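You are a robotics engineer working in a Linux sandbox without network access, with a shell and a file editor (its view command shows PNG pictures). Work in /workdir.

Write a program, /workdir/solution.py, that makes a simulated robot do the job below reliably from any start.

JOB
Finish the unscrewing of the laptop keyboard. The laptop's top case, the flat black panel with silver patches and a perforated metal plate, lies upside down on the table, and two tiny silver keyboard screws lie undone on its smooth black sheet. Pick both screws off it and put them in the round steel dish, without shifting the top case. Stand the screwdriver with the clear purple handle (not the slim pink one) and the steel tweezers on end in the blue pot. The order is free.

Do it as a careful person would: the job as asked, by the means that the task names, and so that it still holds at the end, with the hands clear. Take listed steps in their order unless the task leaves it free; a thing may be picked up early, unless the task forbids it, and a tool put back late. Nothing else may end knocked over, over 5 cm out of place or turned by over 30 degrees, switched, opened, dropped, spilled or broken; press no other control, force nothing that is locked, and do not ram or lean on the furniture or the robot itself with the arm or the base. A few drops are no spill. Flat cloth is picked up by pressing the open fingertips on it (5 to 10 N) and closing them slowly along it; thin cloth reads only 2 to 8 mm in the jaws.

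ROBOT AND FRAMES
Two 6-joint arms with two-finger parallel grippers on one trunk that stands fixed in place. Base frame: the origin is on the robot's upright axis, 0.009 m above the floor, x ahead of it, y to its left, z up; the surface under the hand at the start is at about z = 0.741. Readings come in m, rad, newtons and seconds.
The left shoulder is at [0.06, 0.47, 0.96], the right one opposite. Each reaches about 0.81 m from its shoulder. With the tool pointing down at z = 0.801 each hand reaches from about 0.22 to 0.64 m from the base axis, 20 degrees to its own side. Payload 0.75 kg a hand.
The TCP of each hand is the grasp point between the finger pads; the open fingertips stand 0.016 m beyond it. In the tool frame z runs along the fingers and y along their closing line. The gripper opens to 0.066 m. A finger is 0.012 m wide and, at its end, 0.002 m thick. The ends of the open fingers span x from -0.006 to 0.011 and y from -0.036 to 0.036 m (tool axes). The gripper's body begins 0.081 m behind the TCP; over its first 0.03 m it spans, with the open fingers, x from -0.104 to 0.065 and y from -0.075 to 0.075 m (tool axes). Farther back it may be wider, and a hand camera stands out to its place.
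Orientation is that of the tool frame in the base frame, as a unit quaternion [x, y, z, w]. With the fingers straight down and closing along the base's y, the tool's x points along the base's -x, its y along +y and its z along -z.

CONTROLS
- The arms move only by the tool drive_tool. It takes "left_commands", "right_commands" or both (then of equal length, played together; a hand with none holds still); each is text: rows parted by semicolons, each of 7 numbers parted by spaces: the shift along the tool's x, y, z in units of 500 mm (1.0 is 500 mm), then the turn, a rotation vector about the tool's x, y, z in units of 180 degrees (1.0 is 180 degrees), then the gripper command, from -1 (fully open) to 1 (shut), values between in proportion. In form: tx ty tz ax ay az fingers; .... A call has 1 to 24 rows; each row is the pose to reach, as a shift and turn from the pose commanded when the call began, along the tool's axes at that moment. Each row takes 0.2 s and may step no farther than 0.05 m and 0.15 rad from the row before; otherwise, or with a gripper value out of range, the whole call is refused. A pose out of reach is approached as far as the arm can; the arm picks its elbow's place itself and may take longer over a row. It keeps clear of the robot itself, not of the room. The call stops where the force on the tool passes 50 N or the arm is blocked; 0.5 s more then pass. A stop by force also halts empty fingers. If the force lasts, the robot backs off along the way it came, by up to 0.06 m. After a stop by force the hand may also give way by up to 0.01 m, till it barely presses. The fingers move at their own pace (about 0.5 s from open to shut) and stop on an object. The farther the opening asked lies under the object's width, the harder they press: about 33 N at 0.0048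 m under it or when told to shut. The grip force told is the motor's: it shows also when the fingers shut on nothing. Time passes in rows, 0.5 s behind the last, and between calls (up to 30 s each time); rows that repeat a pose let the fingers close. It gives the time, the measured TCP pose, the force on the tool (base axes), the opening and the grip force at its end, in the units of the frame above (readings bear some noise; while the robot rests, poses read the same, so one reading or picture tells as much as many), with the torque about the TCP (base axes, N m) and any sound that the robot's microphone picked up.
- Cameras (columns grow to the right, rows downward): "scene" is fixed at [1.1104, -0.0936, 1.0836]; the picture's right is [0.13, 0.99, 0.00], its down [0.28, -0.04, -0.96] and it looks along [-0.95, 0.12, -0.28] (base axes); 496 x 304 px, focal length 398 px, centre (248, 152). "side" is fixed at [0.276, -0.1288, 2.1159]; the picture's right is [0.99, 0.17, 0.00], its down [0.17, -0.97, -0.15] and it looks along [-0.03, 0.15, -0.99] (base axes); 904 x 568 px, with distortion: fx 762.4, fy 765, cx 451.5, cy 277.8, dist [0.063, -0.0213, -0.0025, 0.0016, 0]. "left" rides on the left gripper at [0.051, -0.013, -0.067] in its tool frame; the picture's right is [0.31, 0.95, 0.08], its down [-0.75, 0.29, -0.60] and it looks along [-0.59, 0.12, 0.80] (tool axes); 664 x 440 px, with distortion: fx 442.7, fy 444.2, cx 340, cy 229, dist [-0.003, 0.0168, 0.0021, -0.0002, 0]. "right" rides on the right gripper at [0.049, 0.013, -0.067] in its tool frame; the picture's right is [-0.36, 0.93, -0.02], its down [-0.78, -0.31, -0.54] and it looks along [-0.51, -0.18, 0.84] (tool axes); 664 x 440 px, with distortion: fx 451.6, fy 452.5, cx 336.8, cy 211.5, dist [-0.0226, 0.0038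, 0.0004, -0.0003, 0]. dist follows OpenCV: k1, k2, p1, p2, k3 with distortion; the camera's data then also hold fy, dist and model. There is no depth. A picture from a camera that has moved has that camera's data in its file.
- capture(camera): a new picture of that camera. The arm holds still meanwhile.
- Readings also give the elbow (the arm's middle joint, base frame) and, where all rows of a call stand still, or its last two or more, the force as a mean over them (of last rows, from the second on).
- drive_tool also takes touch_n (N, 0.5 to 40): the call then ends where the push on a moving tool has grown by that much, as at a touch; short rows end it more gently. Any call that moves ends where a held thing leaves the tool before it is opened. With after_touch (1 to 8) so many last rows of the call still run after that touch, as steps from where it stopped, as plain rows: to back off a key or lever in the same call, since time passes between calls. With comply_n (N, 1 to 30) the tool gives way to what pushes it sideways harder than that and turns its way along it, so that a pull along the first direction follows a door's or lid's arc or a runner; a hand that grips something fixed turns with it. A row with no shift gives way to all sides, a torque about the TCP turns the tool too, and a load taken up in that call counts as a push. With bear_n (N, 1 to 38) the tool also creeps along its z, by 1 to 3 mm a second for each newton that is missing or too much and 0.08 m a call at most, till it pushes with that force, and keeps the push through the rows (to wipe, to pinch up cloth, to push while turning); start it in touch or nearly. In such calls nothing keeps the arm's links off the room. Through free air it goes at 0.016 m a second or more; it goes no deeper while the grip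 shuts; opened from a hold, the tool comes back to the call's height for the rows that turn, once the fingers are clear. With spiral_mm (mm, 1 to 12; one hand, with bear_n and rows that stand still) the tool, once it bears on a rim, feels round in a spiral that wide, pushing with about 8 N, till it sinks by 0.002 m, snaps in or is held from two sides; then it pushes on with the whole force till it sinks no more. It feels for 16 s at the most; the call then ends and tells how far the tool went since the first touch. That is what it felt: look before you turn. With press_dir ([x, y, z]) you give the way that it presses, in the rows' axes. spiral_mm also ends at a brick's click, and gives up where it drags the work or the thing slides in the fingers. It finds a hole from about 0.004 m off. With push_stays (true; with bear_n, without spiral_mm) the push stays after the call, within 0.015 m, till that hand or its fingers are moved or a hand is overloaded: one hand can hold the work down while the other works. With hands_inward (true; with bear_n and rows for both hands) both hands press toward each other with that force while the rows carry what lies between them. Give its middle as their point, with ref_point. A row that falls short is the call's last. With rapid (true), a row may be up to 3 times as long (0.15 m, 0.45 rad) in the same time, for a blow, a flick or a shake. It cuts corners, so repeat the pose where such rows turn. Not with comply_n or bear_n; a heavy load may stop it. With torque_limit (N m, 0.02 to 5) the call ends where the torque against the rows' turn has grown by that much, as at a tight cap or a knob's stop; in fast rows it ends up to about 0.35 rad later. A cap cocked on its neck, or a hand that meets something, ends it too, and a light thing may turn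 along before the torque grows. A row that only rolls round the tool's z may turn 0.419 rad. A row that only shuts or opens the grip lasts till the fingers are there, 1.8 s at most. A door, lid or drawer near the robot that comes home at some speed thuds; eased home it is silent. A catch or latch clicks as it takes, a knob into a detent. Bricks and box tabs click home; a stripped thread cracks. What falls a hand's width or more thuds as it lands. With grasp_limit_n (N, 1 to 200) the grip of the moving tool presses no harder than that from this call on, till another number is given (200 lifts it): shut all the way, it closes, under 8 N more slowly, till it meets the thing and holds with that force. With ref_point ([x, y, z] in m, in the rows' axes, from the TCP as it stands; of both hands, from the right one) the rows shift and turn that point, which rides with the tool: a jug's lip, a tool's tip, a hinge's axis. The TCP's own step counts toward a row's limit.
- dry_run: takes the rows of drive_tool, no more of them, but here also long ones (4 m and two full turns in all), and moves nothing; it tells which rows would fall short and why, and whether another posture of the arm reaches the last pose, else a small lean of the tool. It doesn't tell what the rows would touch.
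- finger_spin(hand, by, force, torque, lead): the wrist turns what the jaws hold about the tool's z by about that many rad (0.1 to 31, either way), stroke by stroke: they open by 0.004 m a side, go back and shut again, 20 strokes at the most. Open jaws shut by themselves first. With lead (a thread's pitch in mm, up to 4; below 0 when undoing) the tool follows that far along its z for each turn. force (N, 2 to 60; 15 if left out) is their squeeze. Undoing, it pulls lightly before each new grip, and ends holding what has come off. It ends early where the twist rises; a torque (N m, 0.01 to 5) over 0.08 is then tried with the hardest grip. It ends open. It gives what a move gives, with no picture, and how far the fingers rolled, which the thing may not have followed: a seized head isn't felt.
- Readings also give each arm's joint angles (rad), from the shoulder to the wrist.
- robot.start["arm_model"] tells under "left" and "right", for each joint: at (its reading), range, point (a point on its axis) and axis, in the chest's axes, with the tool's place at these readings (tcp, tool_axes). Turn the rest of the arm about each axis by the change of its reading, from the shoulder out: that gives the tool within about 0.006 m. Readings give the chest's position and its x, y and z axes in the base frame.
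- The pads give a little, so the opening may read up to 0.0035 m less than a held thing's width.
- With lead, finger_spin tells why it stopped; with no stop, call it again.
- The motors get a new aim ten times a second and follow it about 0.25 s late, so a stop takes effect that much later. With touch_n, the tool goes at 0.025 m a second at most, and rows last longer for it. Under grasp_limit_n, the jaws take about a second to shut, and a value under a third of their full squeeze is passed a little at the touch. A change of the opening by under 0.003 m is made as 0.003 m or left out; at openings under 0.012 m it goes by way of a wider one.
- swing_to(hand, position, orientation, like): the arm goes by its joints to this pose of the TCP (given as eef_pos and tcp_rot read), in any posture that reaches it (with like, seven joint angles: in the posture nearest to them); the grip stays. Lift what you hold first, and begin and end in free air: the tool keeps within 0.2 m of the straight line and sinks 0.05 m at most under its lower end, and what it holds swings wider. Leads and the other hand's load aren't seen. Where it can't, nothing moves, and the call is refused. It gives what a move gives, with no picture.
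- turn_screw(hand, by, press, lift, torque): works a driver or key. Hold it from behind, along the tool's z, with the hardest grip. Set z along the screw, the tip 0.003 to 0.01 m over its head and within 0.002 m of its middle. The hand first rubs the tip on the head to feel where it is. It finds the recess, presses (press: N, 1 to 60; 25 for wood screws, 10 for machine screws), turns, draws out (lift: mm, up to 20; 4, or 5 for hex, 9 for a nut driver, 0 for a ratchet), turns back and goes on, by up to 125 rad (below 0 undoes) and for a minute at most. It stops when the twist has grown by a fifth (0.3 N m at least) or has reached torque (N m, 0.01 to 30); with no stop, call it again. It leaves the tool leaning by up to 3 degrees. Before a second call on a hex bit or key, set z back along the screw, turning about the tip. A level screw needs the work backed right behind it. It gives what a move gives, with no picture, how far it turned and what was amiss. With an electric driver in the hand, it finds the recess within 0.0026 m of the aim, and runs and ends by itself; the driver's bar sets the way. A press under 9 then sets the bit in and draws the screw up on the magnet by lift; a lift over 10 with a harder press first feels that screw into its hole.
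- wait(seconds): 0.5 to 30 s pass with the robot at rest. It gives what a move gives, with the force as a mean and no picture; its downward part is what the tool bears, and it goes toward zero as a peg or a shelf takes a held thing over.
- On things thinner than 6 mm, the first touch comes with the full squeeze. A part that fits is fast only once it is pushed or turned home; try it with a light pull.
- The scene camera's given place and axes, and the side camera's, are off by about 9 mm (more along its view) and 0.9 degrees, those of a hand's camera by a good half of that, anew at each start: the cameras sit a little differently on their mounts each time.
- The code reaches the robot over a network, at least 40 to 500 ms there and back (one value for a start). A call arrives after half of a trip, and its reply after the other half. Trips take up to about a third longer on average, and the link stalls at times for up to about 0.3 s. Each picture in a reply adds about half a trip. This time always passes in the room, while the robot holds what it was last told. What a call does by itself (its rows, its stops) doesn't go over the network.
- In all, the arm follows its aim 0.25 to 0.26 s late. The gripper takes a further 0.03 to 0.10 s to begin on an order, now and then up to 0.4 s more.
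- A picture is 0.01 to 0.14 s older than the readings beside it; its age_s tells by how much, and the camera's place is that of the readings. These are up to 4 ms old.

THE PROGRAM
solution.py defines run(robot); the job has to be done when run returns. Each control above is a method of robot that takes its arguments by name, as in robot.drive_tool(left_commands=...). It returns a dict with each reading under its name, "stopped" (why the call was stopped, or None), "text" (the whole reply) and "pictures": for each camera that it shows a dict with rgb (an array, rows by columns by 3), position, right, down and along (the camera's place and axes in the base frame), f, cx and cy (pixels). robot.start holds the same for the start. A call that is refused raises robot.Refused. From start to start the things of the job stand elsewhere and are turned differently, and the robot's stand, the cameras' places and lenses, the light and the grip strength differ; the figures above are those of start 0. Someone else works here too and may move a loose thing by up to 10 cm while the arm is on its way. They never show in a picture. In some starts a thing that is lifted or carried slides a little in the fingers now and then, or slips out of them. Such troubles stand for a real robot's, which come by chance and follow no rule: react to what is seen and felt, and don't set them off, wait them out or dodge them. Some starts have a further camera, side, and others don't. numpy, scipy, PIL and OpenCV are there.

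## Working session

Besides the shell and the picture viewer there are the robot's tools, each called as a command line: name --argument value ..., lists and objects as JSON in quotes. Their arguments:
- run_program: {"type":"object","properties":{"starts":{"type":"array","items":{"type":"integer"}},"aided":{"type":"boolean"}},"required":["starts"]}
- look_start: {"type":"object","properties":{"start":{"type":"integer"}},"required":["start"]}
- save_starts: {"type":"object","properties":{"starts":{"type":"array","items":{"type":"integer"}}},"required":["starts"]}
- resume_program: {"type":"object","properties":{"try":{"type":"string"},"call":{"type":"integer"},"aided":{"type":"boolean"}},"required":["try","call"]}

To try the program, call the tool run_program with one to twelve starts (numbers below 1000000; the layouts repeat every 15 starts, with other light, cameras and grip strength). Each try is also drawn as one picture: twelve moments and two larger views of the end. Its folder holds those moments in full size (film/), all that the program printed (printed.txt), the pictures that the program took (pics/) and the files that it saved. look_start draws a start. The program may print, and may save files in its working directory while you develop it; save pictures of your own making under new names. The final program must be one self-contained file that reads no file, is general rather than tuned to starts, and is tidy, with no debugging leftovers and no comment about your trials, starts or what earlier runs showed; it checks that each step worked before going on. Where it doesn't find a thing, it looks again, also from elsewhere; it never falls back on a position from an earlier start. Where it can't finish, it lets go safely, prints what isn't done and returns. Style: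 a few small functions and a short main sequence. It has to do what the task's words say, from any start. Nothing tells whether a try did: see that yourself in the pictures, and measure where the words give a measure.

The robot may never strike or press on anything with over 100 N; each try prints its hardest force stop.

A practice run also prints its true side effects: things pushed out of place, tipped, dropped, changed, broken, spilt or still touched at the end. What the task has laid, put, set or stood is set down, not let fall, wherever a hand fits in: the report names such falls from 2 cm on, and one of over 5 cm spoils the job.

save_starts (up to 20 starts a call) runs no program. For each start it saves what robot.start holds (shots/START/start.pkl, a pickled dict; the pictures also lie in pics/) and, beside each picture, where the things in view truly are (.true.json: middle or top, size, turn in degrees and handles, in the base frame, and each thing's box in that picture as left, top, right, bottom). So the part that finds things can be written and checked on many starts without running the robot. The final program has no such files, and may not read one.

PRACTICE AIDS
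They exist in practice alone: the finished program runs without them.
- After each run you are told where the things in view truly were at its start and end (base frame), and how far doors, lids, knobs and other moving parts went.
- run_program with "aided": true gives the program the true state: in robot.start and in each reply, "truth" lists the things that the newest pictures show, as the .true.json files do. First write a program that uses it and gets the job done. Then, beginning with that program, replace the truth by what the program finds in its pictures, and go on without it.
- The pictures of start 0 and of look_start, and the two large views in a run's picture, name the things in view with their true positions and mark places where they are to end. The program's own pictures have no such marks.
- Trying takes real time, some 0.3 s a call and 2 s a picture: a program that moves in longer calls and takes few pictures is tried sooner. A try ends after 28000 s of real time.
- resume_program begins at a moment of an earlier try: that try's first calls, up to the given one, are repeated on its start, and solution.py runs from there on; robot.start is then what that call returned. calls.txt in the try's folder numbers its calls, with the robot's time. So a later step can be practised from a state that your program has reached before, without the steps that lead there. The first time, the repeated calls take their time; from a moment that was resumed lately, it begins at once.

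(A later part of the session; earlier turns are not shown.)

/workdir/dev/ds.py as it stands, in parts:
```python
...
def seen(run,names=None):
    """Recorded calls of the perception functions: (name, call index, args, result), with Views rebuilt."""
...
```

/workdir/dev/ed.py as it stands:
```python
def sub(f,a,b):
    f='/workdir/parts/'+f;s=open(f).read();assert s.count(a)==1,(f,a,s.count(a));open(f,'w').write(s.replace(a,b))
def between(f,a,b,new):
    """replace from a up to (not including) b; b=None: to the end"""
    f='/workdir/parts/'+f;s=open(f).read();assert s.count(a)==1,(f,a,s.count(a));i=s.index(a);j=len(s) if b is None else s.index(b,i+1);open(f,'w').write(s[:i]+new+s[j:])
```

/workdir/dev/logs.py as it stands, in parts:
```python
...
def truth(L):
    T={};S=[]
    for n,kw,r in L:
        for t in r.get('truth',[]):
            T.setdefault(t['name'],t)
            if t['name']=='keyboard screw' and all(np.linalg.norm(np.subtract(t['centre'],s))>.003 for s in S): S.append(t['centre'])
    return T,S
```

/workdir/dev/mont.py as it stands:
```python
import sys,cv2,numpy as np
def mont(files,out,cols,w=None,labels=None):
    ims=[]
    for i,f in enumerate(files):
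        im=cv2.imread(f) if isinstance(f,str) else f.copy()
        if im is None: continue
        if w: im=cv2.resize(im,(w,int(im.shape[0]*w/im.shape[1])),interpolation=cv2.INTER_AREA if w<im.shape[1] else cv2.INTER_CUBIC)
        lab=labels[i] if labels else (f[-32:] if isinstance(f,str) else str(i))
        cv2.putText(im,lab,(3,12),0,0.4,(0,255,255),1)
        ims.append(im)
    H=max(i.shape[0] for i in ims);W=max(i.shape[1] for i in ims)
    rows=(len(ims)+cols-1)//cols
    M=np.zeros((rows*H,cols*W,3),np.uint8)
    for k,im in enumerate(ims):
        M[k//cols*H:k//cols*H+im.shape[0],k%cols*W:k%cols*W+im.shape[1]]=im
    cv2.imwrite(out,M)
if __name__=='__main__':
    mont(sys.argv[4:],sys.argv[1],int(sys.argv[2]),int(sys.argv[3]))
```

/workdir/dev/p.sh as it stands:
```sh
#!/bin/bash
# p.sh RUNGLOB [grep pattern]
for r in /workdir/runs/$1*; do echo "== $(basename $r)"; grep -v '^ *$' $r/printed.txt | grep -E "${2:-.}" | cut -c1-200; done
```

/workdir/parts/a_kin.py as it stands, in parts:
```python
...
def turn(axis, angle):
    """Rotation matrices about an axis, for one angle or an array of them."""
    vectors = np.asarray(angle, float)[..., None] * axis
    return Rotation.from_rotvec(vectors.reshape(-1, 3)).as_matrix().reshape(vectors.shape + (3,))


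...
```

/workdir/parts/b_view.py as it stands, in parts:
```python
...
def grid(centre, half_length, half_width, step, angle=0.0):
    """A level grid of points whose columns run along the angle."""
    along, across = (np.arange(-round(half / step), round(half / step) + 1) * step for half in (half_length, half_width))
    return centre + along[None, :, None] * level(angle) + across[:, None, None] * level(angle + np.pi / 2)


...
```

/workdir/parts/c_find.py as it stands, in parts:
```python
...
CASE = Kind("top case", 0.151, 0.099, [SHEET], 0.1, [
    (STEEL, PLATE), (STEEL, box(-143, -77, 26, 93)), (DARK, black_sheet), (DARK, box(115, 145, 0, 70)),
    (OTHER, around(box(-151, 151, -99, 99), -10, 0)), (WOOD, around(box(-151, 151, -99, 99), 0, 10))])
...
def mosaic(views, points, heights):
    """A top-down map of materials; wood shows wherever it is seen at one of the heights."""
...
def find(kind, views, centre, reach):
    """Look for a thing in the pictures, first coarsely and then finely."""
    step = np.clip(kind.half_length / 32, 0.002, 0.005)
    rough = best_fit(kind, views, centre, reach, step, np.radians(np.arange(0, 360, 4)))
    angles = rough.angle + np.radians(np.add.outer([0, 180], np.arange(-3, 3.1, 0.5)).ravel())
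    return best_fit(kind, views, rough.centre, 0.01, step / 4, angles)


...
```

run_program --starts '[68,69,70,71,72,73,74,75,76,77,78,79]' --aided true

```text
start 68: the program ran to its end; ended at 351 s after 254 calls; force stops 0; side effects: none; picture: runs/014_start68/film.png
truly, at the start (base frame, m): steel screw dish middle [0.265, 0.02, 0.752], turned -94.0 degrees; clear purple screwdriver middle [0.426, 0.147, 0.746], turned -50.0 degrees; blue tool pot middle [0.442, 0.026, 0.783], turned 88.0 degrees; steel tweezers middle [0.476, -0.157, 0.741], turned -81.0 degrees; right laptop speaker middle [0.585, 0.057, 0.747], turned -95.0 degrees; keyboard ribbon end middle [0.384, -0.253, 0.762], turned to -0.0 degrees (shut 0.0, open 80.0); touchpad ribbon end middle [0.375, -0.178, 0.756], turned to -0.0 degrees (shut 0.0, open 80.0); touchpad ribbon fold middle [0.359, -0.193, 0.751], turned to -0.0 degrees (shut 0.0, open 80.0); keyboard ribbon fold middle [0.369, -0.253, 0.757], turned to -1.6 degrees (shut 0.0, open 80.0); keyboard ribbon root middle [0.358, -0.253, 0.752], turned to -1.8 degrees (shut 0.0, open 80.0); touchpad ribbon root middle [0.364, -0.221, 0.749], turned to -0.5 degrees (shut 0.0, open 80.0); old laptop keyboard middle [0.287, -0.251, 0.744], turned -100.0 degrees; laptop top case middle [0.294, -0.251, 0.745], turned -100.0 degrees; silver foil tape middle [0.315, -0.277, 0.747], turned to -0.0 degrees (shut 0.0, open 150.0); left laptop speaker middle [0.603, 0.176, 0.747], turned -95.0 degrees; tweezer leaf middle [0.475, -0.152, 0.746], turned to -0.0 degrees (shut 0.0, open 3.0)
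truly, at the end (base frame, m): keyboard screw middle [0.252, -0.154, 0.748], turned 81.0 degrees; steel screw dish middle [0.264, 0.017, 0.752], turned -94.0 degrees; keyboard screw middle [0.26, 0.007, 0.746], turned 62.0 degrees; clear purple screwdriver middle [0.455, 0.041, 0.798], turned -35.0 degrees; blue tool pot middle [0.461, 0.036, 0.783], turned 88.0 degrees; steel tweezers middle [0.467, 0.038, 0.797], turned -138.0 degrees; keyboard ribbon end middle [0.384, -0.254, 0.762], turned to -0.1 degrees (shut 0.0, open 80.0); silver foil tape middle [0.315, -0.277, 0.747], turned to -0.0 degrees (shut 0.0, open 150.0); keyboard ribbon fold middle [0.369, -0.253, 0.757], turned to -1.9 degrees (shut 0.0, open 80.0); keyboard ribbon root middle [0.358, -0.253, 0.752], turned to -2.1 degrees (shut 0.0, open 80.0)
truly, parts that move: keyboard ribbon end turns from 0 (shut) to 80 (open) degrees: -0 at the start, -0.1 to -0 on the way, -0.1 at the end; touchpad ribbon end turns from 0 (shut) to 80 (open) degrees: -0 at the start, -0 to -0 on the way, -0 at the end; touchpad ribbon fold turns from 0 (shut) to 80 (open) degrees: -0 at the start, -0.2 to -0 on the way, -0.2 at the end; keyboard ribbon fold turns from 0 (shut) to 80 (open) degrees: -1.6 at the start, -1.9 to -1.6 on the way, -1.9 at the end; keyboard ribbon root turns from 0 (shut) to 80 (open) degrees: -1.8 at the start, -2.1 to -1.8 on the way, -2.1 at the end; touchpad ribbon root turns from 0 (shut) to 80 (open) degrees: -0.5 at the start, -0.7 to -0.5 on the way, -0.7 at the end; silver foil tape turns from 0 (shut) to 150 (open) degrees: -0 at the start, -0 to -0 on the way, -0 at the end; tweezer leaf turns from 0 (shut) to 3 (open) degrees: -0 at the start, -0 to 1.4 on the way, -0 at the end

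start 69: the program ran to its end; ended at 421 s after 264 calls; force stops 0; side effects: none; picture: runs/014_start69/film.png
truly, at the start (base frame, m): steel screw dish middle [0.36, 0.025, 0.766], turned 94.0 degrees; clear purple screwdriver middle [0.373, 0.166, 0.76], turned -145.0 degrees; blue tool pot middle [0.499, 0.167, 0.797], turned 120.0 degrees; steel tweezers middle [0.518, -0.176, 0.755], turned -81.0 degrees; keyboard ribbon end middle [0.423, -0.208, 0.776], turned to -0.0 degrees (shut 0.0, open 80.0); keyboard ribbon fold middle [0.408, -0.208, 0.771], turned to -1.6 degrees (shut 0.0, open 80.0); keyboard ribbon root middle [0.397, -0.208, 0.766], turned to -1.8 degrees (shut 0.0, open 80.0); silver foil tape middle [0.355, -0.234, 0.761], turned to -0.0 degrees (shut 0.0, open 150.0); touchpad ribbon root middle [0.403, -0.176, 0.763], turned to -0.5 degrees (shut 0.0, open 80.0); laptop top case middle [0.333, -0.208, 0.759], turned -99.0 degrees; touchpad ribbon fold middle [0.397, -0.149, 0.765], turned to -0.0 degrees (shut 0.0, open 80.0); touchpad ribbon end middle [0.413, -0.133, 0.769], turned to -0.0 degrees (shut 0.0, open 80.0); old laptop keyboard middle [0.326, -0.208, 0.757], turned -99.0 degrees; tweezer leaf middle [0.517, -0.171, 0.759], turned to -0.0 degrees (shut 0.0, open 3.0); right laptop speaker middle [0.626, 0.105, 0.761], turned -77.0 degrees; left laptop speaker middle [0.605, 0.223, 0.761], turned -77.0 degrees
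truly, at the end (base frame, m): steel screw dish middle [0.36, 0.026, 0.766], turned 94.0 degrees; keyboard screw middle [0.36, 0.014, 0.76], turned 153.0 degrees; clear purple screwdriver middle [0.499, 0.155, 0.813], turned 140.0 degrees; blue tool pot middle [0.499, 0.167, 0.797], turned 120.0 degrees; steel tweezers middle [0.491, 0.164, 0.811], turned 53.0 degrees; silver foil tape middle [0.355, -0.234, 0.761], turned to -0.0 degrees (shut 0.0, open 150.0)
truly, parts that move: keyboard ribbon end turns from 0 (shut) to 80 (open) degrees: -0 at the start, -0.1 to -0 on the way, -0.1 at the end; keyboard ribbon fold turns from 0 (shut) to 80 (open) degrees: -1.6 at the start, -1.9 to -1.6 on the way, -1.9 at the end; keyboard ribbon root turns from 0 (shut) to 80 (open) degrees: -1.8 at the start, -2.1 to -1.8 on the way, -2.1 at the end; silver foil tape turns from 0 (shut) to 150 (open) degrees: -0 at the start, -0 to -0 on the way, -0 at the end; touchpad ribbon root turns from 0 (shut) to 80 (open) degrees: -0.5 at the start, -0.7 to -0.5 on the way, -0.7 at the end; touchpad ribbon fold turns from 0 (shut) to 80 (open) degrees: -0 at the start, -0.2 to -0 on the way, -0.2 at the end; touchpad ribbon end turns from 0 (shut) to 80 (open) degrees: -0 at the start, -0 to -0 on the way, -0 at the end; tweezer leaf turns from 0 (shut) to 3 (open) degrees: -0 at the start, -0 to 1.7 on the way, -0 at the end

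start 70: the program ran to its end; ended at 449 s after 330 calls; force stops 0; side effects: none; picture: runs/014_start70/film.png
truly, at the start (base frame, m): steel screw dish middle [0.368, 0.671, 0.771], turned 59.0 degrees; clear purple screwdriver middle [0.182, 0.838, 0.765], turned -50.0 degrees; blue tool pot middle [0.417, 0.827, 0.802], turned -92.0 degrees; steel tweezers middle [0.643, 0.766, 0.76], turned 124.0 degrees; old laptop keyboard middle [0.563, 0.549, 0.763], turned -34.0 degrees; laptop top case middle [0.566, 0.556, 0.764], turned -34.0 degrees; silver foil tape middle [0.599, 0.565, 0.766], turned to -0.0 degrees (shut 0.0, open 150.0); touchpad ribbon fold middle [0.539, 0.638, 0.77], turned to -0.0 degrees (shut 0.0, open 80.0); touchpad ribbon end middle [0.531, 0.659, 0.775], turned to -0.0 degrees (shut 0.0, open 80.0); touchpad ribbon root middle [0.566, 0.632, 0.768], turned to -0.5 degrees (shut 0.0, open 80.0); keyboard ribbon root middle [0.593, 0.614, 0.771], turned to -1.8 degrees (shut 0.0, open 80.0); keyboard ribbon fold middle [0.598, 0.624, 0.776], turned to -1.6 degrees (shut 0.0, open 80.0); keyboard ribbon end middle [0.604, 0.637, 0.781], turned to -0.0 degrees (shut 0.0, open 80.0)
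truly, at the end (base frame, m): keyboard screw middle [0.457, 0.561, 0.767], turned 149.0 degrees; steel screw dish middle [0.368, 0.671, 0.771], turned 59.0 degrees; keyboard screw middle [0.378, 0.664, 0.765], turned 139.0 degrees; clear purple screwdriver middle [0.41, 0.825, 0.817], turned 52.0 degrees; blue tool pot middle [0.419, 0.828, 0.802], turned -92.0 degrees; steel tweezers middle [0.423, 0.835, 0.812], turned 75.0 degrees; old laptop keyboard middle [0.563, 0.549, 0.763], turned -34.0 degrees
truly, parts that move: silver foil tape turns from 0 (shut) to 150 (open) degrees: -0 at the start, -0 to -0 on the way, -0 at the end; touchpad ribbon fold turns from 0 (shut) to 80 (open) degrees: -0 at the start, -0.1 to -0 on the way, -0.1 at the end; touchpad ribbon end turns from 0 (shut) to 80 (open) degrees: -0 at the start, -0 to -0 on the way, -0 at the end; touchpad ribbon root turns from 0 (shut) to 80 (open) degrees: -0.5 at the start, -0.6 to -0.5 on the way, -0.6 at the end; keyboard ribbon root turns from 0 (shut) to 80 (open) degrees: -1.8 at the start, -2 to -1.8 on the way, -2 at the end; keyboard ribbon fold turns from 0 (shut) to 80 (open) degrees: -1.6 at the start, -1.8 to -1.6 on the way, -1.8 at the end; keyboard ribbon end turns from 0 (shut) to 80 (open) degrees: -0 at the start, -0.1 to -0 on the way, -0.1 at the end; laptop screen lid turns from 0 (shut) to 130 (open) degrees: 94.2 at the start, 94.2 to 94.2 on the way, 94.2 at the end

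start 71: the program ran to its end; ended at 291 s after 215 calls; force stops 0; side effects: none; picture: runs/014_start71/film.png
truly, at the start (base frame, m): steel screw dish middle [0.539, -0.503, 0.77], turned 44.0 degrees; keyboard screw middle [0.391, -0.637, 0.766], turned 16.0 degrees; clear purple screwdriver middle [0.723, -0.276, 0.764], turned 49.0 degrees; blue tool pot middle [0.801, -0.525, 0.802], turned -101.0 degrees; steel tweezers middle [0.657, -0.718, 0.76], turned 6.0 degrees; old laptop keyboard middle [0.423, -0.702, 0.762], turned -130.0 degrees; laptop top case middle [0.429, -0.706, 0.763], turned -130.0 degrees; touchpad ribbon fold middle [0.514, -0.687, 0.77], turned to -0.0 degrees (shut 0.0, open 80.0); touchpad ribbon end middle [0.535, -0.681, 0.774], turned to -0.0 degrees (shut 0.0, open 80.0); silver foil tape middle [0.434, -0.739, 0.765], turned to -0.0 degrees (shut 0.0, open 150.0); touchpad ribbon root middle [0.504, -0.714, 0.767], turned to -0.5 degrees (shut 0.0, open 80.0); keyboard ribbon root middle [0.483, -0.739, 0.77], turned to -1.8 degrees (shut 0.0, open 80.0); keyboard ribbon fold middle [0.493, -0.744, 0.775], turned to -1.6 degrees (shut 0.0, open 80.0); keyboard ribbon end middle [0.506, -0.752, 0.781], turned to -0.0 degrees (shut 0.0, open 80.0)
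truly, at the end (base frame, m): steel screw dish middle [0.539, -0.501, 0.77], turned 44.0 degrees; clear purple screwdriver middle [0.797, -0.54, 0.817], turned 41.0 degrees; blue tool pot middle [0.796, -0.527, 0.802], turned -104.0 degrees; steel tweezers middle [0.789, -0.536, 0.813], turned -10.0 degrees; old laptop keyboard middle [0.422, -0.702, 0.762], turned -130.0 degrees
truly, parts that move: touchpad ribbon fold turns from 0 (shut) to 80 (open) degrees: -0 at the start, -0.3 to -0 on the way, -0.3 at the end; touchpad ribbon end turns from 0 (shut) to 80 (open) degrees: -0 at the start, -0 to -0 on the way, -0 at the end; silver foil tape turns from 0 (shut) to 150 (open) degrees: -0 at the start, -0 to -0 on the way, -0 at the end; touchpad ribbon root turns from 0 (shut) to 80 (open) degrees: -0.5 at the start, -0.8 to -0.5 on the way, -0.8 at the end; keyboard ribbon root turns from 0 (shut) to 80 (open) degrees: -1.8 at the start, -2.2 to -1.8 on the way, -2.2 at the end; keyboard ribbon fold turns from 0 (shut) to 80 (open) degrees: -1.6 at the start, -2 to -1.6 on the way, -2 at the end; keyboard ribbon end turns from 0 (shut) to 80 (open) degrees: -0 at the start, -0.2 to -0 on the way, -0.2 at the end; tweezer leaf turns from 0 (shut) to 3 (open) degrees: -0 at the start, -0 to 0.2 on the way, -0 at the end

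start 72: the program ran to its end; ended at 379 s after 281 calls; force stops 0; side effects: none; picture: runs/014_start72/film.png
truly, at the start (base frame, m): steel screw dish middle [0.307, 0.041, 0.758], turned 41.0 degrees; clear purple screwdriver middle [0.49, 0.292, 0.751], turned 55.0 degrees; blue tool pot middle [0.453, 0.104, 0.789], turned -124.0 degrees; steel tweezers middle [0.544, -0.2, 0.747], turned -166.0 degrees; touchpad ribbon end middle [0.407, -0.143, 0.761], turned to -0.0 degrees (shut 0.0, open 80.0); touchpad ribbon fold middle [0.393, -0.16, 0.757], turned to -0.0 degrees (shut 0.0, open 80.0); touchpad ribbon root middle [0.4, -0.187, 0.754], turned to -0.5 degrees (shut 0.0, open 80.0); keyboard ribbon end middle [0.422, -0.218, 0.768], turned to -0.0 degrees (shut 0.0, open 80.0); keyboard ribbon fold middle [0.407, -0.219, 0.762], turned to -1.6 degrees (shut 0.0, open 80.0); keyboard ribbon root middle [0.396, -0.22, 0.758], turned to -1.9 degrees (shut 0.0, open 80.0); old laptop keyboard middle [0.325, -0.223, 0.749], turned -96.0 degrees; laptop top case middle [0.332, -0.223, 0.751], turned -96.0 degrees; silver foil tape middle [0.355, -0.247, 0.753], turned to -0.0 degrees (shut 0.0, open 150.0); tweezer leaf middle [0.549, -0.199, 0.751], turned to -0.0 degrees (shut 0.0, open 3.0)
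truly, at the end (base frame, m): steel screw dish middle [0.307, 0.041, 0.758], turned 41.0 degrees; keyboard screw middle [0.305, 0.03, 0.752], turned 179.0 degrees; clear purple screwdriver middle [0.466, 0.095, 0.807], turned 176.0 degrees; blue tool pot middle [0.453, 0.104, 0.789], turned -124.0 degrees; steel tweezers middle [0.465, 0.104, 0.801], turned -139.0 degrees
truly, parts that move: touchpad ribbon end turns from 0 (shut) to 80 (open) degrees: -0 at the start, -0 to -0 on the way, -0 at the end; touchpad ribbon fold turns from 0 (shut) to 80 (open) degrees: -0 at the start, -0.3 to -0 on the way, -0.3 at the end; touchpad ribbon root turns from 0 (shut) to 80 (open) degrees: -0.5 at the start, -0.8 to -0.5 on the way, -0.8 at the end; keyboard ribbon end turns from 0 (shut) to 80 (open) degrees: -0 at the start, -0.2 to -0 on the way, -0.2 at the end; keyboard ribbon fold turns from 0 (shut) to 80 (open) degrees: -1.6 at the start, -2.1 to -1.6 on the way, -2.1 at the end; keyboard ribbon root turns from 0 (shut) to 80 (open) degrees: -1.9 at the start, -2.3 to -1.9 on the way, -2.3 at the end; silver foil tape turns from 0 (shut) to 150 (open) degrees: -0 at the start, -0 to -0 on the way, -0 at the end; tweezer leaf turns from 0 (shut) to 3 (open) degrees: -0 at the start, -0 to 2 on the way, -0 at the end

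start 73: the program ran to its end; ended at 412 s after 324 calls; force stops 0; side effects: none; picture: runs/014_start73/film.png
truly, at the start (base frame, m): steel screw dish middle [0.445, 0.067, 0.762], turned -79.0 degrees; clear purple screwdriver middle [0.461, 0.203, 0.756], turned 129.0 degrees; blue tool pot middle [0.62, 0.166, 0.793], turned 119.0 degrees; steel tweezers middle [0.599, -0.158, 0.751], turned 100.0 degrees; old laptop keyboard middle [0.406, -0.196, 0.754], turned -97.0 degrees; laptop top case middle [0.413, -0.195, 0.755], turned -97.0 degrees; touchpad ribbon fold middle [0.475, -0.134, 0.761], turned to -0.0 degrees (shut 0.0, open 80.0); silver foil tape middle [0.436, -0.22, 0.757], turned to -0.0 degrees (shut 0.0, open 150.0); touchpad ribbon end middle [0.49, -0.117, 0.766], turned to -0.0 degrees (shut 0.0, open 80.0); touchpad ribbon root middle [0.482, -0.161, 0.759], turned to -0.5 degrees (shut 0.0, open 80.0); keyboard ribbon root middle [0.477, -0.193, 0.762], turned to -1.8 degrees (shut 0.0, open 80.0); keyboard ribbon fold middle [0.488, -0.193, 0.767], turned to -1.6 degrees (shut 0.0, open 80.0); keyboard ribbon end middle [0.503, -0.192, 0.772], turned to -0.0 degrees (shut 0.0, open 80.0); tweezer leaf middle [0.6, -0.163, 0.756], turned to -0.0 degrees (shut 0.0, open 3.0)
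truly, at the end (base frame, m): steel screw dish middle [0.443, 0.069, 0.762], turned -80.0 degrees; clear purple screwdriver middle [0.631, 0.167, 0.81], turned -165.0 degrees; blue tool pot middle [0.62, 0.165, 0.793], turned 120.0 degrees; steel tweezers middle [0.623, 0.149, 0.805], turned 166.0 degrees
truly, parts that move: touchpad ribbon fold turns from 0 (shut) to 80 (open) degrees: -0 at the start, -0.2 to -0 on the way, -0.2 at the end; silver foil tape turns from 0 (shut) to 150 (open) degrees: -0 at the start, -0 to -0 on the way, -0 at the end; touchpad ribbon end turns from 0 (shut) to 80 (open) degrees: -0 at the start, -0 to -0 on the way, -0 at the end; touchpad ribbon root turns from 0 (shut) to 80 (open) degrees: -0.5 at the start, -0.7 to -0.5 on the way, -0.7 at the end; keyboard ribbon root turns from 0 (shut) to 80 (open) degrees: -1.8 at the start, -2 to -1.8 on the way, -2 at the end; keyboard ribbon fold turns from 0 (shut) to 80 (open) degrees: -1.6 at the start, -1.8 to -1.6 on the way, -1.8 at the end; keyboard ribbon end turns from 0 (shut) to 80 (open) degrees: -0 at the start, -0.1 to -0 on the way, -0.1 at the end; tweezer leaf turns from 0 (shut) to 3 (open) degrees: -0 at the start, -0 to 2 on the way, -0 at the end

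start 74: the program ran to its end; ended at 368 s after 259 calls; force stops 0; side effects: none; picture: runs/014_start74/film.png
truly, at the start (base frame, m): steel screw dish middle [0.259, 0.068, 0.764], turned -82.0 degrees; clear purple screwdriver middle [0.306, 0.185, 0.758], turned -161.0 degrees; blue tool pot middle [0.446, 0.144, 0.795], turned 174.0 degrees; steel tweezers middle [0.5, -0.055, 0.753], turned -79.0 degrees; touchpad ribbon end middle [0.374, -0.103, 0.767], turned to -0.0 degrees (shut 0.0, open 80.0); touchpad ribbon fold middle [0.362, -0.122, 0.763], turned to -0.0 degrees (shut 0.0, open 80.0); keyboard ribbon end middle [0.4, -0.175, 0.774], turned to -0.0 degrees (shut 0.0, open 80.0); touchpad ribbon root middle [0.374, -0.148, 0.761], turned to -0.5 degrees (shut 0.0, open 80.0); keyboard ribbon fold middle [0.386, -0.178, 0.769], turned to -1.6 degrees (shut 0.0, open 80.0); keyboard ribbon root middle [0.375, -0.18, 0.764], turned to -1.8 degrees (shut 0.0, open 80.0); laptop top case middle [0.312, -0.193, 0.757], turned -87.0 degrees; silver foil tape middle [0.339, -0.214, 0.759], turned to -0.0 degrees (shut 0.0, open 150.0); old laptop keyboard middle [0.305, -0.194, 0.755], turned -87.0 degrees; tweezer leaf middle [0.499, -0.05, 0.757], turned to -0.0 degrees (shut 0.0, open 3.0); right laptop speaker middle [0.567, 0.133, 0.759], turned -71.0 degrees; left laptop speaker middle [0.536, 0.249, 0.759], turned -71.0 degrees
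truly, at the end (base frame, m): steel screw dish middle [0.259, 0.066, 0.764], turned -82.0 degrees; keyboard screw middle [0.259, 0.055, 0.758], turned 115.0 degrees; clear purple screwdriver middle [0.455, 0.143, 0.81], turned 140.0 degrees; blue tool pot middle [0.446, 0.144, 0.795], turned 174.0 degrees; steel tweezers middle [0.446, 0.151, 0.808], turned -112.0 degrees
truly, parts that move: touchpad ribbon end turns from 0 (shut) to 80 (open) degrees: -0 at the start, -0 to -0 on the way, -0 at the end; touchpad ribbon fold turns from 0 (shut) to 80 (open) degrees: -0 at the start, -0.2 to -0 on the way, -0.2 at the end; keyboard ribbon end turns from 0 (shut) to 80 (open) degrees: -0 at the start, -0.1 to -0 on the way, -0.1 at the end; touchpad ribbon root turns from 0 (shut) to 80 (open) degrees: -0.5 at the start, -0.7 to -0.5 on the way, -0.7 at the end; keyboard ribbon fold turns from 0 (shut) to 80 (open) degrees: -1.6 at the start, -1.9 to -1.6 on the way, -1.9 at the end; keyboard ribbon root turns from 0 (shut) to 80 (open) degrees: -1.8 at the start, -2.1 to -1.8 on the way, -2.1 at the end; silver foil tape turns from 0 (shut) to 150 (open) degrees: -0 at the start, -0 to -0 on the way, -0 at the end; tweezer leaf turns from 0 (shut) to 3 (open) degrees: -0 at the start, -0 to -0 on the way, -0 at the end

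start 75: the program ran to its end; ended at 600 s after 423 calls; force stops 0; side effects: none; picture: runs/014_start75/film.png
truly, at the start (base frame, m): steel screw dish middle [0.303, 0.1, 0.752], turned -54.0 degrees; clear purple screwdriver middle [0.244, 0.242, 0.746], turned -50.0 degrees; blue tool pot middle [0.48, 0.105, 0.784], turned -110.0 degrees; steel tweezers middle [0.521, -0.175, 0.742], turned -3.0 degrees; touchpad ribbon end middle [0.4, -0.108, 0.756], turned to -0.0 degrees (shut 0.0, open 80.0); touchpad ribbon fold middle [0.389, -0.127, 0.751], turned to -0.0 degrees (shut 0.0, open 80.0); touchpad ribbon root middle [0.402, -0.152, 0.749], turned to -0.5 degrees (shut 0.0, open 80.0); keyboard ribbon end middle [0.43, -0.177, 0.762], turned to -0.0 degrees (shut 0.0, open 80.0); keyboard ribbon fold middle [0.415, -0.181, 0.757], turned to -1.6 degrees (shut 0.0, open 80.0); keyboard ribbon root middle [0.405, -0.184, 0.752], turned to -1.8 degrees (shut 0.0, open 80.0); laptop top case middle [0.343, -0.201, 0.745], turned -84.0 degrees; old laptop keyboard middle [0.336, -0.203, 0.744], turned -84.0 degrees; silver foil tape middle [0.371, -0.22, 0.747], turned to -0.0 degrees (shut 0.0, open 150.0); tweezer leaf middle [0.516, -0.175, 0.746], turned to -0.0 degrees (shut 0.0, open 3.0); right laptop speaker middle [0.579, 0.163, 0.748], turned -91.0 degrees; left laptop speaker middle [0.588, 0.283, 0.748], turned -91.0 degrees
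truly, at the end (base frame, m): steel screw dish middle [0.299, 0.099, 0.752], turned -55.0 degrees; keyboard screw middle [0.3, 0.081, 0.746], turned -145.0 degrees; clear purple screwdriver middle [0.489, 0.1, 0.799], turned 106.0 degrees; blue tool pot middle [0.48, 0.105, 0.784], turned -110.0 degrees; steel tweezers middle [0.481, 0.111, 0.794], turned -125.0 degrees
truly, parts that move: touchpad ribbon end turns from 0 (shut) to 80 (open) degrees: -0 at the start, -0 to -0 on the way, -0 at the end; touchpad ribbon fold turns from 0 (shut) to 80 (open) degrees: -0 at the start, -0.3 to -0 on the way, -0.3 at the end; touchpad ribbon root turns from 0 (shut) to 80 (open) degrees: -0.5 at the start, -0.8 to -0.5 on the way, -0.8 at the end; keyboard ribbon end turns from 0 (shut) to 80 (open) degrees: -0 at the start, -0.1 to -0 on the way, -0.1 at the end; keyboard ribbon fold turns from 0 (shut) to 80 (open) degrees: -1.6 at the start, -2 to -1.6 on the way, -2 at the end; keyboard ribbon root turns from 0 (shut) to 80 (open) degrees: -1.8 at the start, -2.2 to -1.8 on the way, -2.2 at the end; silver foil tape turns from 0 (shut) to 150 (open) degrees: -0 at the start, -0 to -0 on the way, -0 at the end; tweezer leaf turns from 0 (shut) to 3 (open) degrees: -0 at the start, -0 to -0 on the way, -0 at the end

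start 76: the program did not end by itself; ended at 87 s after 89 calls; force stops 0; side effects: none; picture: runs/014_start76/film.png
truly, at the start (base frame, m): steel screw dish middle [0.272, 0.087, 0.759], turned 16.0 degrees; clear purple screwdriver middle [0.416, 0.321, 0.752], turned -19.0 degrees; blue tool pot middle [0.465, 0.079, 0.79], turned 78.0 degrees; steel tweezers middle [0.617, -0.159, 0.748], turned 14.0 degrees; old laptop keyboard middle [0.342, -0.19, 0.75], turned -90.0 degrees; laptop top case middle [0.349, -0.189, 0.751], turned -90.0 degrees; touchpad ribbon fold middle [0.403, -0.121, 0.758], turned to -0.0 degrees (shut 0.0, open 80.0); silver foil tape middle [0.374, -0.211, 0.753], turned to -0.0 degrees (shut 0.0, open 150.0); keyboard ribbon fold middle [0.423, -0.178, 0.763], turned to -1.6 degrees (shut 0.0, open 80.0); keyboard ribbon root middle [0.412, -0.18, 0.759], turned to -1.8 degrees (shut 0.0, open 80.0); keyboard ribbon end middle [0.438, -0.175, 0.769], turned to -0.0 degrees (shut 0.0, open 80.0); touchpad ribbon end middle [0.416, -0.103, 0.762], turned to -0.0 degrees (shut 0.0, open 80.0); touchpad ribbon root middle [0.413, -0.147, 0.755], turned to -0.5 degrees (shut 0.0, open 80.0); tweezer leaf middle [0.612, -0.16, 0.752], turned to -0.0 degrees (shut 0.0, open 3.0)
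truly, at the end (base frame, m): steel screw dish middle [0.272, 0.087, 0.759], turned 16.0 degrees; clear purple screwdriver middle [0.416, 0.321, 0.752], turned -19.0 degrees; blue tool pot middle [0.465, 0.079, 0.79], turned 78.0 degrees; steel tweezers middle [0.617, -0.159, 0.748], turned 14.0 degrees; old laptop keyboard middle [0.342, -0.19, 0.75], turned -90.0 degrees; laptop top case middle [0.349, -0.189, 0.751], turned -90.0 degrees; silver foil tape middle [0.374, -0.211, 0.753], turned to -0.0 degrees (shut 0.0, open 150.0)
truly, parts that move: touchpad ribbon fold turns from 0 (shut) to 80 (open) degrees: -0 at the start, -0 to -0 on the way, -0 at the end; silver foil tape turns from 0 (shut) to 150 (open) degrees: -0 at the start, -0 to -0 on the way, -0 at the end; keyboard ribbon fold turns from 0 (shut) to 80 (open) degrees: -1.6 at the start, -1.6 to -1.6 on the way, -1.6 at the end; keyboard ribbon root turns from 0 (shut) to 80 (open) degrees: -1.8 at the start, -1.8 to -1.8 on the way, -1.8 at the end; keyboard ribbon end turns from 0 (shut) to 80 (open) degrees: -0 at the start, -0 to -0 on the way, -0 at the end; touchpad ribbon end turns from 0 (shut) to 80 (open) degrees: -0 at the start, -0 to -0 on the way, -0 at the end; touchpad ribbon root turns from 0 (shut) to 80 (open) degrees: -0.5 at the start, -0.5 to -0.5 on the way, -0.5 at the end; tweezer leaf turns from 0 (shut) to 3 (open) degrees: -0 at the start, -0 to -0 on the way, -0 at the end

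start 77: the program ran to its end; ended at 356 s after 266 calls; force stops 0; side effects: none; picture: runs/014_start77/film.png
truly, at the start (base frame, m): keyboard screw middle [0.28, -0.129, 0.751], turned -92.0 degrees; steel screw dish middle [0.364, 0.03, 0.755], turned -113.0 degrees; keyboard screw middle [0.264, -0.181, 0.751], turned 89.0 degrees; clear purple screwdriver middle [0.387, 0.295, 0.749], turned 56.0 degrees; blue tool pot middle [0.428, 0.16, 0.786], turned 129.0 degrees; steel tweezers middle [0.523, -0.023, 0.744], turned -5.0 degrees; touchpad ribbon end middle [0.408, -0.135, 0.759], turned to -0.0 degrees (shut 0.0, open 80.0); touchpad ribbon fold middle [0.394, -0.152, 0.754], turned to -0.0 degrees (shut 0.0, open 80.0); old laptop keyboard middle [0.329, -0.218, 0.747], turned -93.0 degrees; touchpad ribbon root middle [0.402, -0.179, 0.752], turned to -0.5 degrees (shut 0.0, open 80.0); laptop top case middle [0.336, -0.218, 0.748], turned -93.0 degrees; keyboard ribbon fold middle [0.411, -0.211, 0.76], turned to -1.6 degrees (shut 0.0, open 80.0); keyboard ribbon root middle [0.4, -0.212, 0.755], turned to -1.8 degrees (shut 0.0, open 80.0); keyboard ribbon end middle [0.426, -0.209, 0.765], turned to -0.0 degrees (shut 0.0, open 80.0); silver foil tape middle [0.361, -0.241, 0.75], turned to -0.0 degrees (shut 0.0, open 150.0); tweezer leaf middle [0.518, -0.022, 0.749], turned to -0.0 degrees (shut 0.0, open 3.0)
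truly, at the end (base frame, m): steel screw dish middle [0.364, 0.026, 0.755], turned -113.0 degrees; clear purple screwdriver middle [0.435, 0.15, 0.802], turned 171.0 degrees; blue tool pot middle [0.428, 0.16, 0.786], turned 129.0 degrees; steel tweezers middle [0.434, 0.164, 0.797], turned -118.0 degrees
truly, parts that move: touchpad ribbon end turns from 0 (shut) to 80 (open) degrees: -0 at the start, -0 to -0 on the way, -0 at the end; touchpad ribbon fold turns from 0 (shut) to 80 (open) degrees: -0 at the start, -0.2 to -0 on the way, -0.2 at the end; touchpad ribbon root turns from 0 (shut) to 80 (open) degrees: -0.5 at the start, -0.6 to -0.5 on the way, -0.6 at the end; keyboard ribbon fold turns from 0 (shut) to 80 (open) degrees: -1.6 at the start, -1.8 to -1.6 on the way, -1.8 at the end; keyboard ribbon root turns from 0 (shut) to 80 (open) degrees: -1.8 at the start, -2 to -1.8 on the way, -2 at the end; keyboard ribbon end turns from 0 (shut) to 80 (open) degrees: -0 at the start, -0.1 to -0 on the way, -0.1 at the end; silver foil tape turns from 0 (shut) to 150 (open) degrees: -0 at the start, -0 to -0 on the way, -0 at the end; tweezer leaf turns from 0 (shut) to 3 (open) degrees: -0 at the start, -0 to 0.2 on the way, -0 at the end

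start 78: the program ran to its end; ended at 474 s after 271 calls; force stops 0; side effects: none; picture: runs/014_start78/film.png
truly, at the start (base frame, m): steel screw dish middle [0.26, -0.882, 0.771], turned -68.0 degrees; clear purple screwdriver middle [0.393, -0.708, 0.765], turned 106.0 degrees; blue tool pot middle [0.426, -0.911, 0.802], turned 160.0 degrees; steel tweezers middle [0.196, -1.054, 0.76], turned -41.0 degrees; keyboard ribbon end middle [0.031, -0.896, 0.781], turned to -0.0 degrees (shut 0.0, open 80.0); touchpad ribbon end middle [0.101, -0.867, 0.775], turned to -0.0 degrees (shut 0.0, open 80.0); keyboard ribbon fold middle [0.027, -0.882, 0.776], turned to -1.6 degrees (shut 0.0, open 80.0); touchpad ribbon fold middle [0.082, -0.856, 0.77], turned to -0.0 degrees (shut 0.0, open 80.0); keyboard ribbon root middle [0.025, -0.871, 0.771], turned to -1.8 degrees (shut 0.0, open 80.0); touchpad ribbon root middle [0.057, -0.868, 0.768], turned to -0.5 degrees (shut 0.0, open 80.0); laptop top case middle [0.009, -0.809, 0.764], turned -174.0 degrees; silver foil tape middle [-0.011, -0.837, 0.766], turned to -0.0 degrees (shut 0.0, open 150.0); old laptop keyboard middle [0.007, -0.803, 0.763], turned -174.0 degrees; tweezer leaf middle [0.192, -1.051, 0.765], turned to -0.0 degrees (shut 0.0, open 3.0)
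truly, at the end (base frame, m): steel screw dish middle [0.26, -0.882, 0.771], turned -68.0 degrees; clear purple screwdriver middle [0.423, -0.919, 0.829], turned 59.0 degrees; blue tool pot middle [0.427, -0.912, 0.802], turned 160.0 degrees; steel tweezers middle [0.428, -0.92, 0.814], turned 125.0 degrees
truly, parts that move: keyboard ribbon end turns from 0 (shut) to 80 (open) degrees: -0 at the start, -0 to -0 on the way, -0 at the end; touchpad ribbon end turns from 0 (shut) to 80 (open) degrees: -0 at the start, -0 to -0 on the way, -0 at the end; keyboard ribbon fold turns from 0 (shut) to 80 (open) degrees: -1.6 at the start, -1.6 to -1.6 on the way, -1.6 at the end; touchpad ribbon fold turns from 0 (shut) to 80 (open) degrees: -0 at the start, -0 to -0 on the way, -0 at the end; keyboard ribbon root turns from 0 (shut) to 80 (open) degrees: -1.8 at the start, -1.8 to -1.8 on the way, -1.8 at the end; touchpad ribbon root turns from 0 (shut) to 80 (open) degrees: -0.5 at the start, -0.5 to -0.5 on the way, -0.5 at the end; silver foil tape turns from 0 (shut) to 150 (open) degrees: -0 at the start, -0 to -0 on the way, -0 at the end; tweezer leaf turns from 0 (shut) to 3 (open) degrees: -0 at the start, -0 to 0.8 on the way, -0 at the end

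start 79: the program ran to its end; ended at 369 s after 266 calls; force stops 0; side effects: none; picture: runs/014_start79/film.png
truly, at the start (base frame, m): steel screw dish middle [0.266, 0.066, 0.766], turned 175.0 degrees; clear purple screwdriver middle [0.374, 0.363, 0.76], turned 61.0 degrees; blue tool pot middle [0.48, 0.212, 0.797], turned -105.0 degrees; steel tweezers middle [0.523, -0.124, 0.755], turned 26.0 degrees; old laptop keyboard middle [0.316, -0.167, 0.758], turned -89.0 degrees; touchpad ribbon fold middle [0.376, -0.097, 0.765], turned to -0.0 degrees (shut 0.0, open 80.0); touchpad ribbon end middle [0.389, -0.079, 0.77], turned to -0.0 degrees (shut 0.0, open 80.0); laptop top case middle [0.323, -0.166, 0.759], turned -89.0 degrees; keyboard ribbon fold middle [0.397, -0.154, 0.771], turned to -1.6 degrees (shut 0.0, open 80.0); touchpad ribbon root middle [0.387, -0.123, 0.763], turned to -0.5 degrees (shut 0.0, open 80.0); keyboard ribbon root middle [0.387, -0.156, 0.766], turned to -1.8 degrees (shut 0.0, open 80.0); keyboard ribbon end middle [0.412, -0.151, 0.776], turned to -0.0 degrees (shut 0.0, open 80.0); silver foil tape middle [0.349, -0.188, 0.761], turned to -0.0 degrees (shut 0.0, open 150.0); tweezer leaf middle [0.518, -0.126, 0.76], turned to -0.0 degrees (shut 0.0, open 3.0); left laptop speaker middle [0.571, 0.256, 0.761], turned -71.0 degrees; right laptop speaker middle [0.603, 0.14, 0.761], turned -71.0 degrees
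truly, at the end (base frame, m): steel screw dish middle [0.266, 0.066, 0.766], turned 175.0 degrees; clear purple screwdriver middle [0.474, 0.215, 0.812], turned -28.0 degrees; blue tool pot middle [0.481, 0.212, 0.797], turned -105.0 degrees; steel tweezers middle [0.47, 0.19, 0.82], turned 53.0 degrees; tweezer leaf middle [0.467, 0.185, 0.824], turned to -0.0 degrees (shut 0.0, open 3.0)
truly, parts that move: touchpad ribbon fold turns from 0 (shut) to 80 (open) degrees: -0 at the start, -0.3 to -0 on the way, -0.3 at the end; touchpad ribbon end turns from 0 (shut) to 80 (open) degrees: -0 at the start, -0 to -0 on the way, -0 at the end; keyboard ribbon fold turns from 0 (shut) to 80 (open) degrees: -1.6 at the start, -2 to -1.6 on the way, -2 at the end; touchpad ribbon root turns from 0 (shut) to 80 (open) degrees: -0.5 at the start, -0.8 to -0.5 on the way, -0.8 at the end; keyboard ribbon root turns from 0 (shut) to 80 (open) degrees: -1.8 at the start, -2.2 to -1.8 on the way, -2.2 at the end; keyboard ribbon end turns from 0 (shut) to 80 (open) degrees: -0 at the start, -0.1 to -0 on the way, -0.1 at the end; silver foil tape turns from 0 (shut) to 150 (open) degrees: -0 at the start, -0 to -0 on the way, -0 at the end; tweezer leaf turns from 0 (shut) to 3 (open) degrees: -0 at the start, -0 to 2.3 on the way, -0 at the end
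```

```bash
cd /workdir; dev/p.sh 014 ': |Done|done|real|STOP|Error' | cut -c1-130
```

```text
== 014_start68
Done.
351/253 real time 483.4 cpu 49.8
== 014_start69
Done.
421/263 real time 555.2 cpu 62.3
== 014_start70
tweezers into the pot: the fingers are empty
tweezers into the pot: the fingers are empty
tweezers into the pot: the fingers are empty
Done.
449/329 real time 524.7 cpu 59.0
== 014_start71
Done.
291/213 real time 417.8 cpu 40.4
== 014_start72
tweezers into the pot: the tweezers has been moved
Done.
379/280 real time 571.8 cpu 72.7
== 014_start73
Done.
412/323 real time 584.5 cpu 65.5
== 014_start74
Done.
368/257 real time 499.9 cpu 60.1
== 014_start75
screwdriver into the pot: the fingers are empty
screwdriver into the pot: the fingers are empty
screwdriver into the pot: the fingers are empty
STOPPED 356 stopped in row 2 (left hand): the held thing left the tool; the commanded pose is now the measured one
screwdriver into the pot: stopped in row 2 (left hand): the held thing left the tool; the commanded pose is now the measured one
Done.
600/420 real time 777.8 cpu 95.2
== 014_start76
== 014_start77
Done.
356/264 real time 495.2 cpu 63.1
== 014_start78
second screw into the dish: the top case is not where it was seen
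second screw into the dish: the top case is not where it was seen
second screw into the dish: the top case is not where it was seen
Not done: second screw into the dish
474/269 real time 557.2 cpu 82.2
== 014_start79
tweezers into the pot: the tweezers has been moved
Done.
369/265 real time 509.9 cpu 57.3
```

```bash
cd /workdir && dev/p.sh 014 'specks \[0, -1' | sed 's/specks \[0, -1, 0\]//' | tr '\n' ' ' | sed 's/== /\n/g' | cut -c1-200; echo; dev/p.sh 014 ' case ' | sed -E 's/.*\] ([0-9.-]+) ([0-9.]+) <.*/\2/' | tr '\n' ' ' | sed 's/== /\n/g' | cut -c1-150; echo; cat runs/014_start76/printed.txt | head; tail -n 8 runs/014_start76/calls.txt | cut -c1-200; dev/p.sh 014_start78 'survey|case|ish' | cut -c1-150
```

```text
014_start68 91/68  [] 0.0 94/71  [] 0.0 166/131  [0.25] 0.0 
014_start69 146/92  [] 0.0 150/95  [] -0.0 233/153  [0.31] -0.0 
014_start70 71/55  [] 0.01 74/58  [] 0.0 149/119  [0.25] -0.0 
014_start71 56/44  [] 0.0 60/47  [] 0.01 133/111  [0.46] 0.0 
014_start72 128/100  [] 0.0 131/103  [] 0.0 204/167  [0.32] 0.0 
014_start73 108/82  [] 0.01 111/85  [] 0.0 194/158  [0.67] 0.01 
014_start74 119/84  [] 0.0 122/87  [] 0.0 199/151  [0.22] 0.0 
014_start75 127/93  [] 0.0 130/96  [] 0.0 208/162  [0.65] 0.0 
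014_start76 
014_start77 118/90  [] 0.0 120/93  [] 0.0 194/157  [0.33] 0.0 
014_start78 78/47  [] 0.0 82/50  [] 0.0 362/207  [] 0.0 458/261  [] 0.0 
014_start79 93/72  [] 0.0 96/75  [] 0.0 172/135  [0.33] 0.0 


014_start68 0.29 0.31 0.44 
014_start69 0.46 0.35 0.46 
014_start70 0.4 0.61 0.51 
014_start71 0.39 0.33 0.2 
014_start72 0.16 0.23 0.38 
014_start73 0.24 0.29 0.32 
014_start74 0.27 0.37 0.47 
014_start75 0.17 0.23 0.41 
014_start76 
014_start77 0.45 0.3 0.31 
014_start78 0.0 second screw into the dish: the top case is not where it was seen 0.0 second screw into the dish: the top case is not where it was see
014_start79 0.26 0.18 0.31 

82 81.5 s wait
83 81.5 s capture
84 82.8 s swing_to
85 84.1 s wait
86 84.2 s capture
87 85.6 s swing_to
88 86.9 s wait
89 86.9 s capture
== 014_start78
59/44 survey 13 ('top', 0.1) ('dis', 0.88) ('pot', 0.23) ('scr', 0.54) ('twe', 0.46)
78/47 locate dish [ 266.6 -877.9  756.6] 0.0 0.89 <260 -882 771 y-68.0 t0 z[0.76, 0.782]>
82/50 locate dish [ 267.1 -877.9  756.6] 0.0 0.89 <260 -882 771 y-68.0 t0 z[0.76, 0.782]>
89/55 case [  964.8 -1287.    756.6] 58.0 0.0 <9 -809 764 y-174.0 t0 z[0.76, 0.768]>
second screw into the dish: the top case is not where it was seen
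344/204 survey 14 ('top', 0.06) ('dis', 0.88) ('pot', 0.14) ('scr', 0.08) ('twe', 0.14)
362/207 locate dish [ 266.9 -877.8  757.7] 0.0 0.86 <260 -882 771 y-68.0 t0 z[0.76, 0.782]>
371/212 case [  964.8 -1261.1   757.8] 61.0 0.0 <9 -809 764 y-174.0 t0 z[0.76, 0.768]>
second screw into the dish: the top case is not where it was seen
436/257 survey 14 ('top', 0.1) ('dis', 0.88) ('pot', 0.13) ('scr', 0.08) ('twe', 0.16)
458/261 locate dish [ 266.8 -878.1  757.8] 0.0 0.88 <260 -882 771 y-68.0 t0 z[0.76, 0.782]>
466/266 case [  970.9 -1275.7   757.8] 58.0 0.0 <9 -809 764 y-174.0 t0 z[0.76, 0.768]>
second screw into the dish: the top case is not where it was seen
Not done: second screw into the dish
```

```bash
cd /workdir && ls -la runs/014_start76 | head; wc -c runs/014_start76/printed.txt; grep -c capture runs/014_start76/calls.txt; dev/p.sh 013_start61 survey;  ls runs/014_start76/pics | grep png | tail -n 18 | tr '\n' ' '; ls runs/013_start61/pics | grep png | head -n 30 | tr '\n' ' '; cd dev; cat > t11.py <<'EOF'
from ds import *
def parts(kind,views,f):
    p=grid(f[0],kind.half_length+.015,kind.half_width+.015,.001,f[1]);M=mosaic(views,p,kind.heights);u,v,_=np.moveaxis(1000*(p-f[0])@turn(Z,f[1]),-1,0)
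    return np.array([M[...,m][r(u,v)>0].mean() for m,r in kind.parts])
if __name__=='__main__':
    L,S=seen('014_start78',['find']);V=S[0][2][1];T,_=logs.truth(L)
    f=find(CASE,V,np.array([.009,-.809,.7566]),.02);print(f,parts(CASE,V,f),parts(CASE,V,S[0][3]))
    mont([L[0][2]['pictures']['scene']['rgb'][...,::-1]]+[v.rgb[...,::-1] for v in V],'/workdir/v/m.png',5,320)
EOF
python t11.py
```

```text
total 1384
drwxr-xr-x  4 agent agent    4096 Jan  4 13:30 .
drwxr-xr-x 49 agent agent    4096 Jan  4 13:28 ..
-rw-r--r--  1 agent agent    1536 Jan  1  1970 calls.txt
drwxr-xr-x  2 agent agent    4096 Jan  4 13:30 film
-rw-r--r--  1 agent agent 1339185 Jan  1  1970 film.png
drwxr-xr-x  2 agent agent    4096 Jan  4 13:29 pics
-rw-r--r--  1 agent agent       0 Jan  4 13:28 printed.txt
-rw-r--r--  1 agent agent   53685 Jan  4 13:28 solution.py
0 runs/014_start76/printed.txt
27
== 013_start61
100/86 survey 26 ('top', 0.52) ('dis', 0.78) ('pot', 0.27) ('scr', 0.35) ('twe', 0.38)
914/686 survey 28 ('top', 0.56) ('dis', 0.75) ('pot', 0.24) ('scr', 0.43) ('twe', 0.12)
038_left.png 048_right.png 052_right.png 055_right.png 059_right.png 062_right.png 066_right.png 069_right.png 073_right.png 076_right.png 080_right.png 083_right.png 087_right.png 090_right.png 094_right.png 097_right.png 101_right.png 104_right.png 000_left.png 000_right.png 000_scene.png 000_side.png 007_left.png 011_left.png 014_left.png 018_left.png 022_left.png 025_left.png 029_left.png 032_left.png 036_left.png 046_right.png 049_right.png 053_right.png 056_right.png 060_right.png 063_right.png 067_right.png 070_right.png 074_right.png 078_right.png 081_right.png 085_right.png 088_right.png 092_right.png 095_right.png 099_right.png 103_right.png Found(centre=array([ 0.01, -0.81,  0.76]), angle=np.float64(3.2637657012293966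), score=0.028899693861603737) [0.8  0.89 0.14 0.34 0.87 0.97] [0.8  1.   0.47 0.82 0.93 0.35]
```

View /workdir/v/m.png

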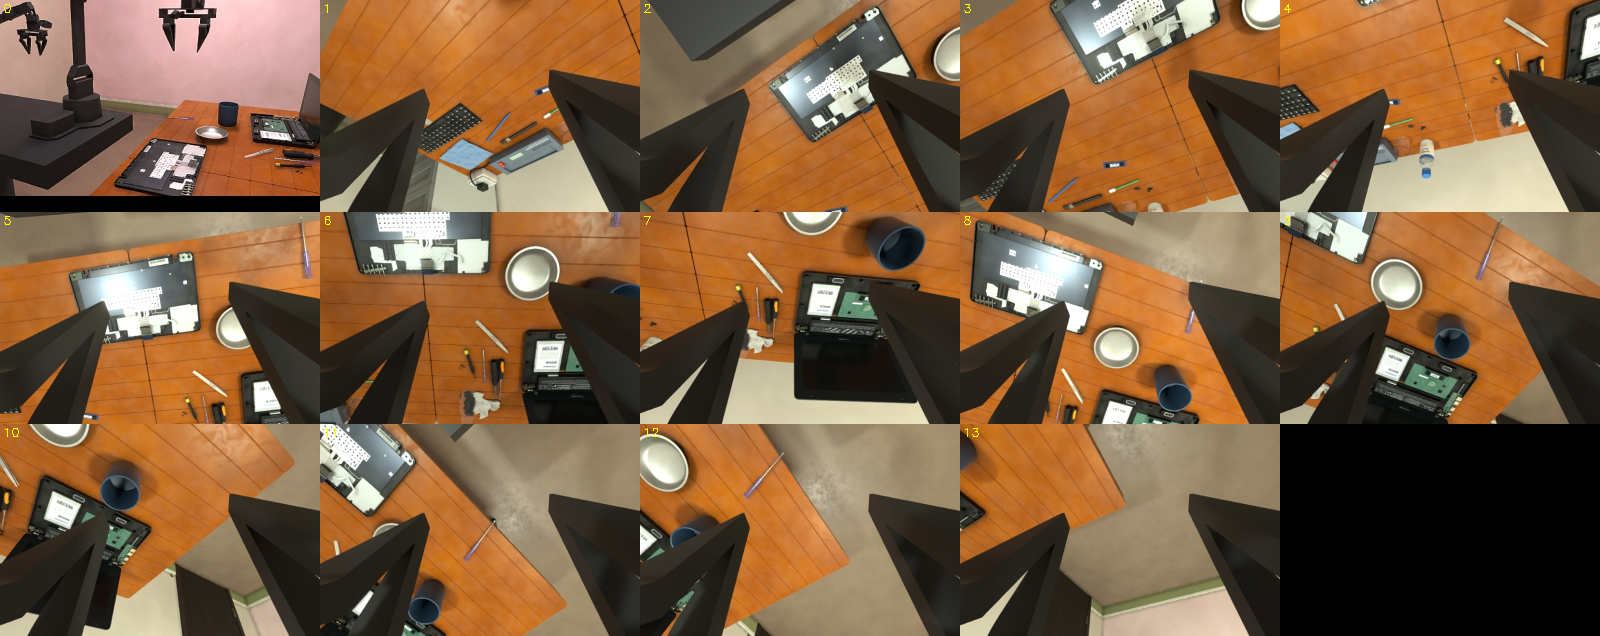

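save_starts --starts '[76]'

```text
shots/76: start.pkl, pics/000_scene.true.json, pics/000_right.true.json, pics/000_left.true.json, pics/000_side.true.json
```

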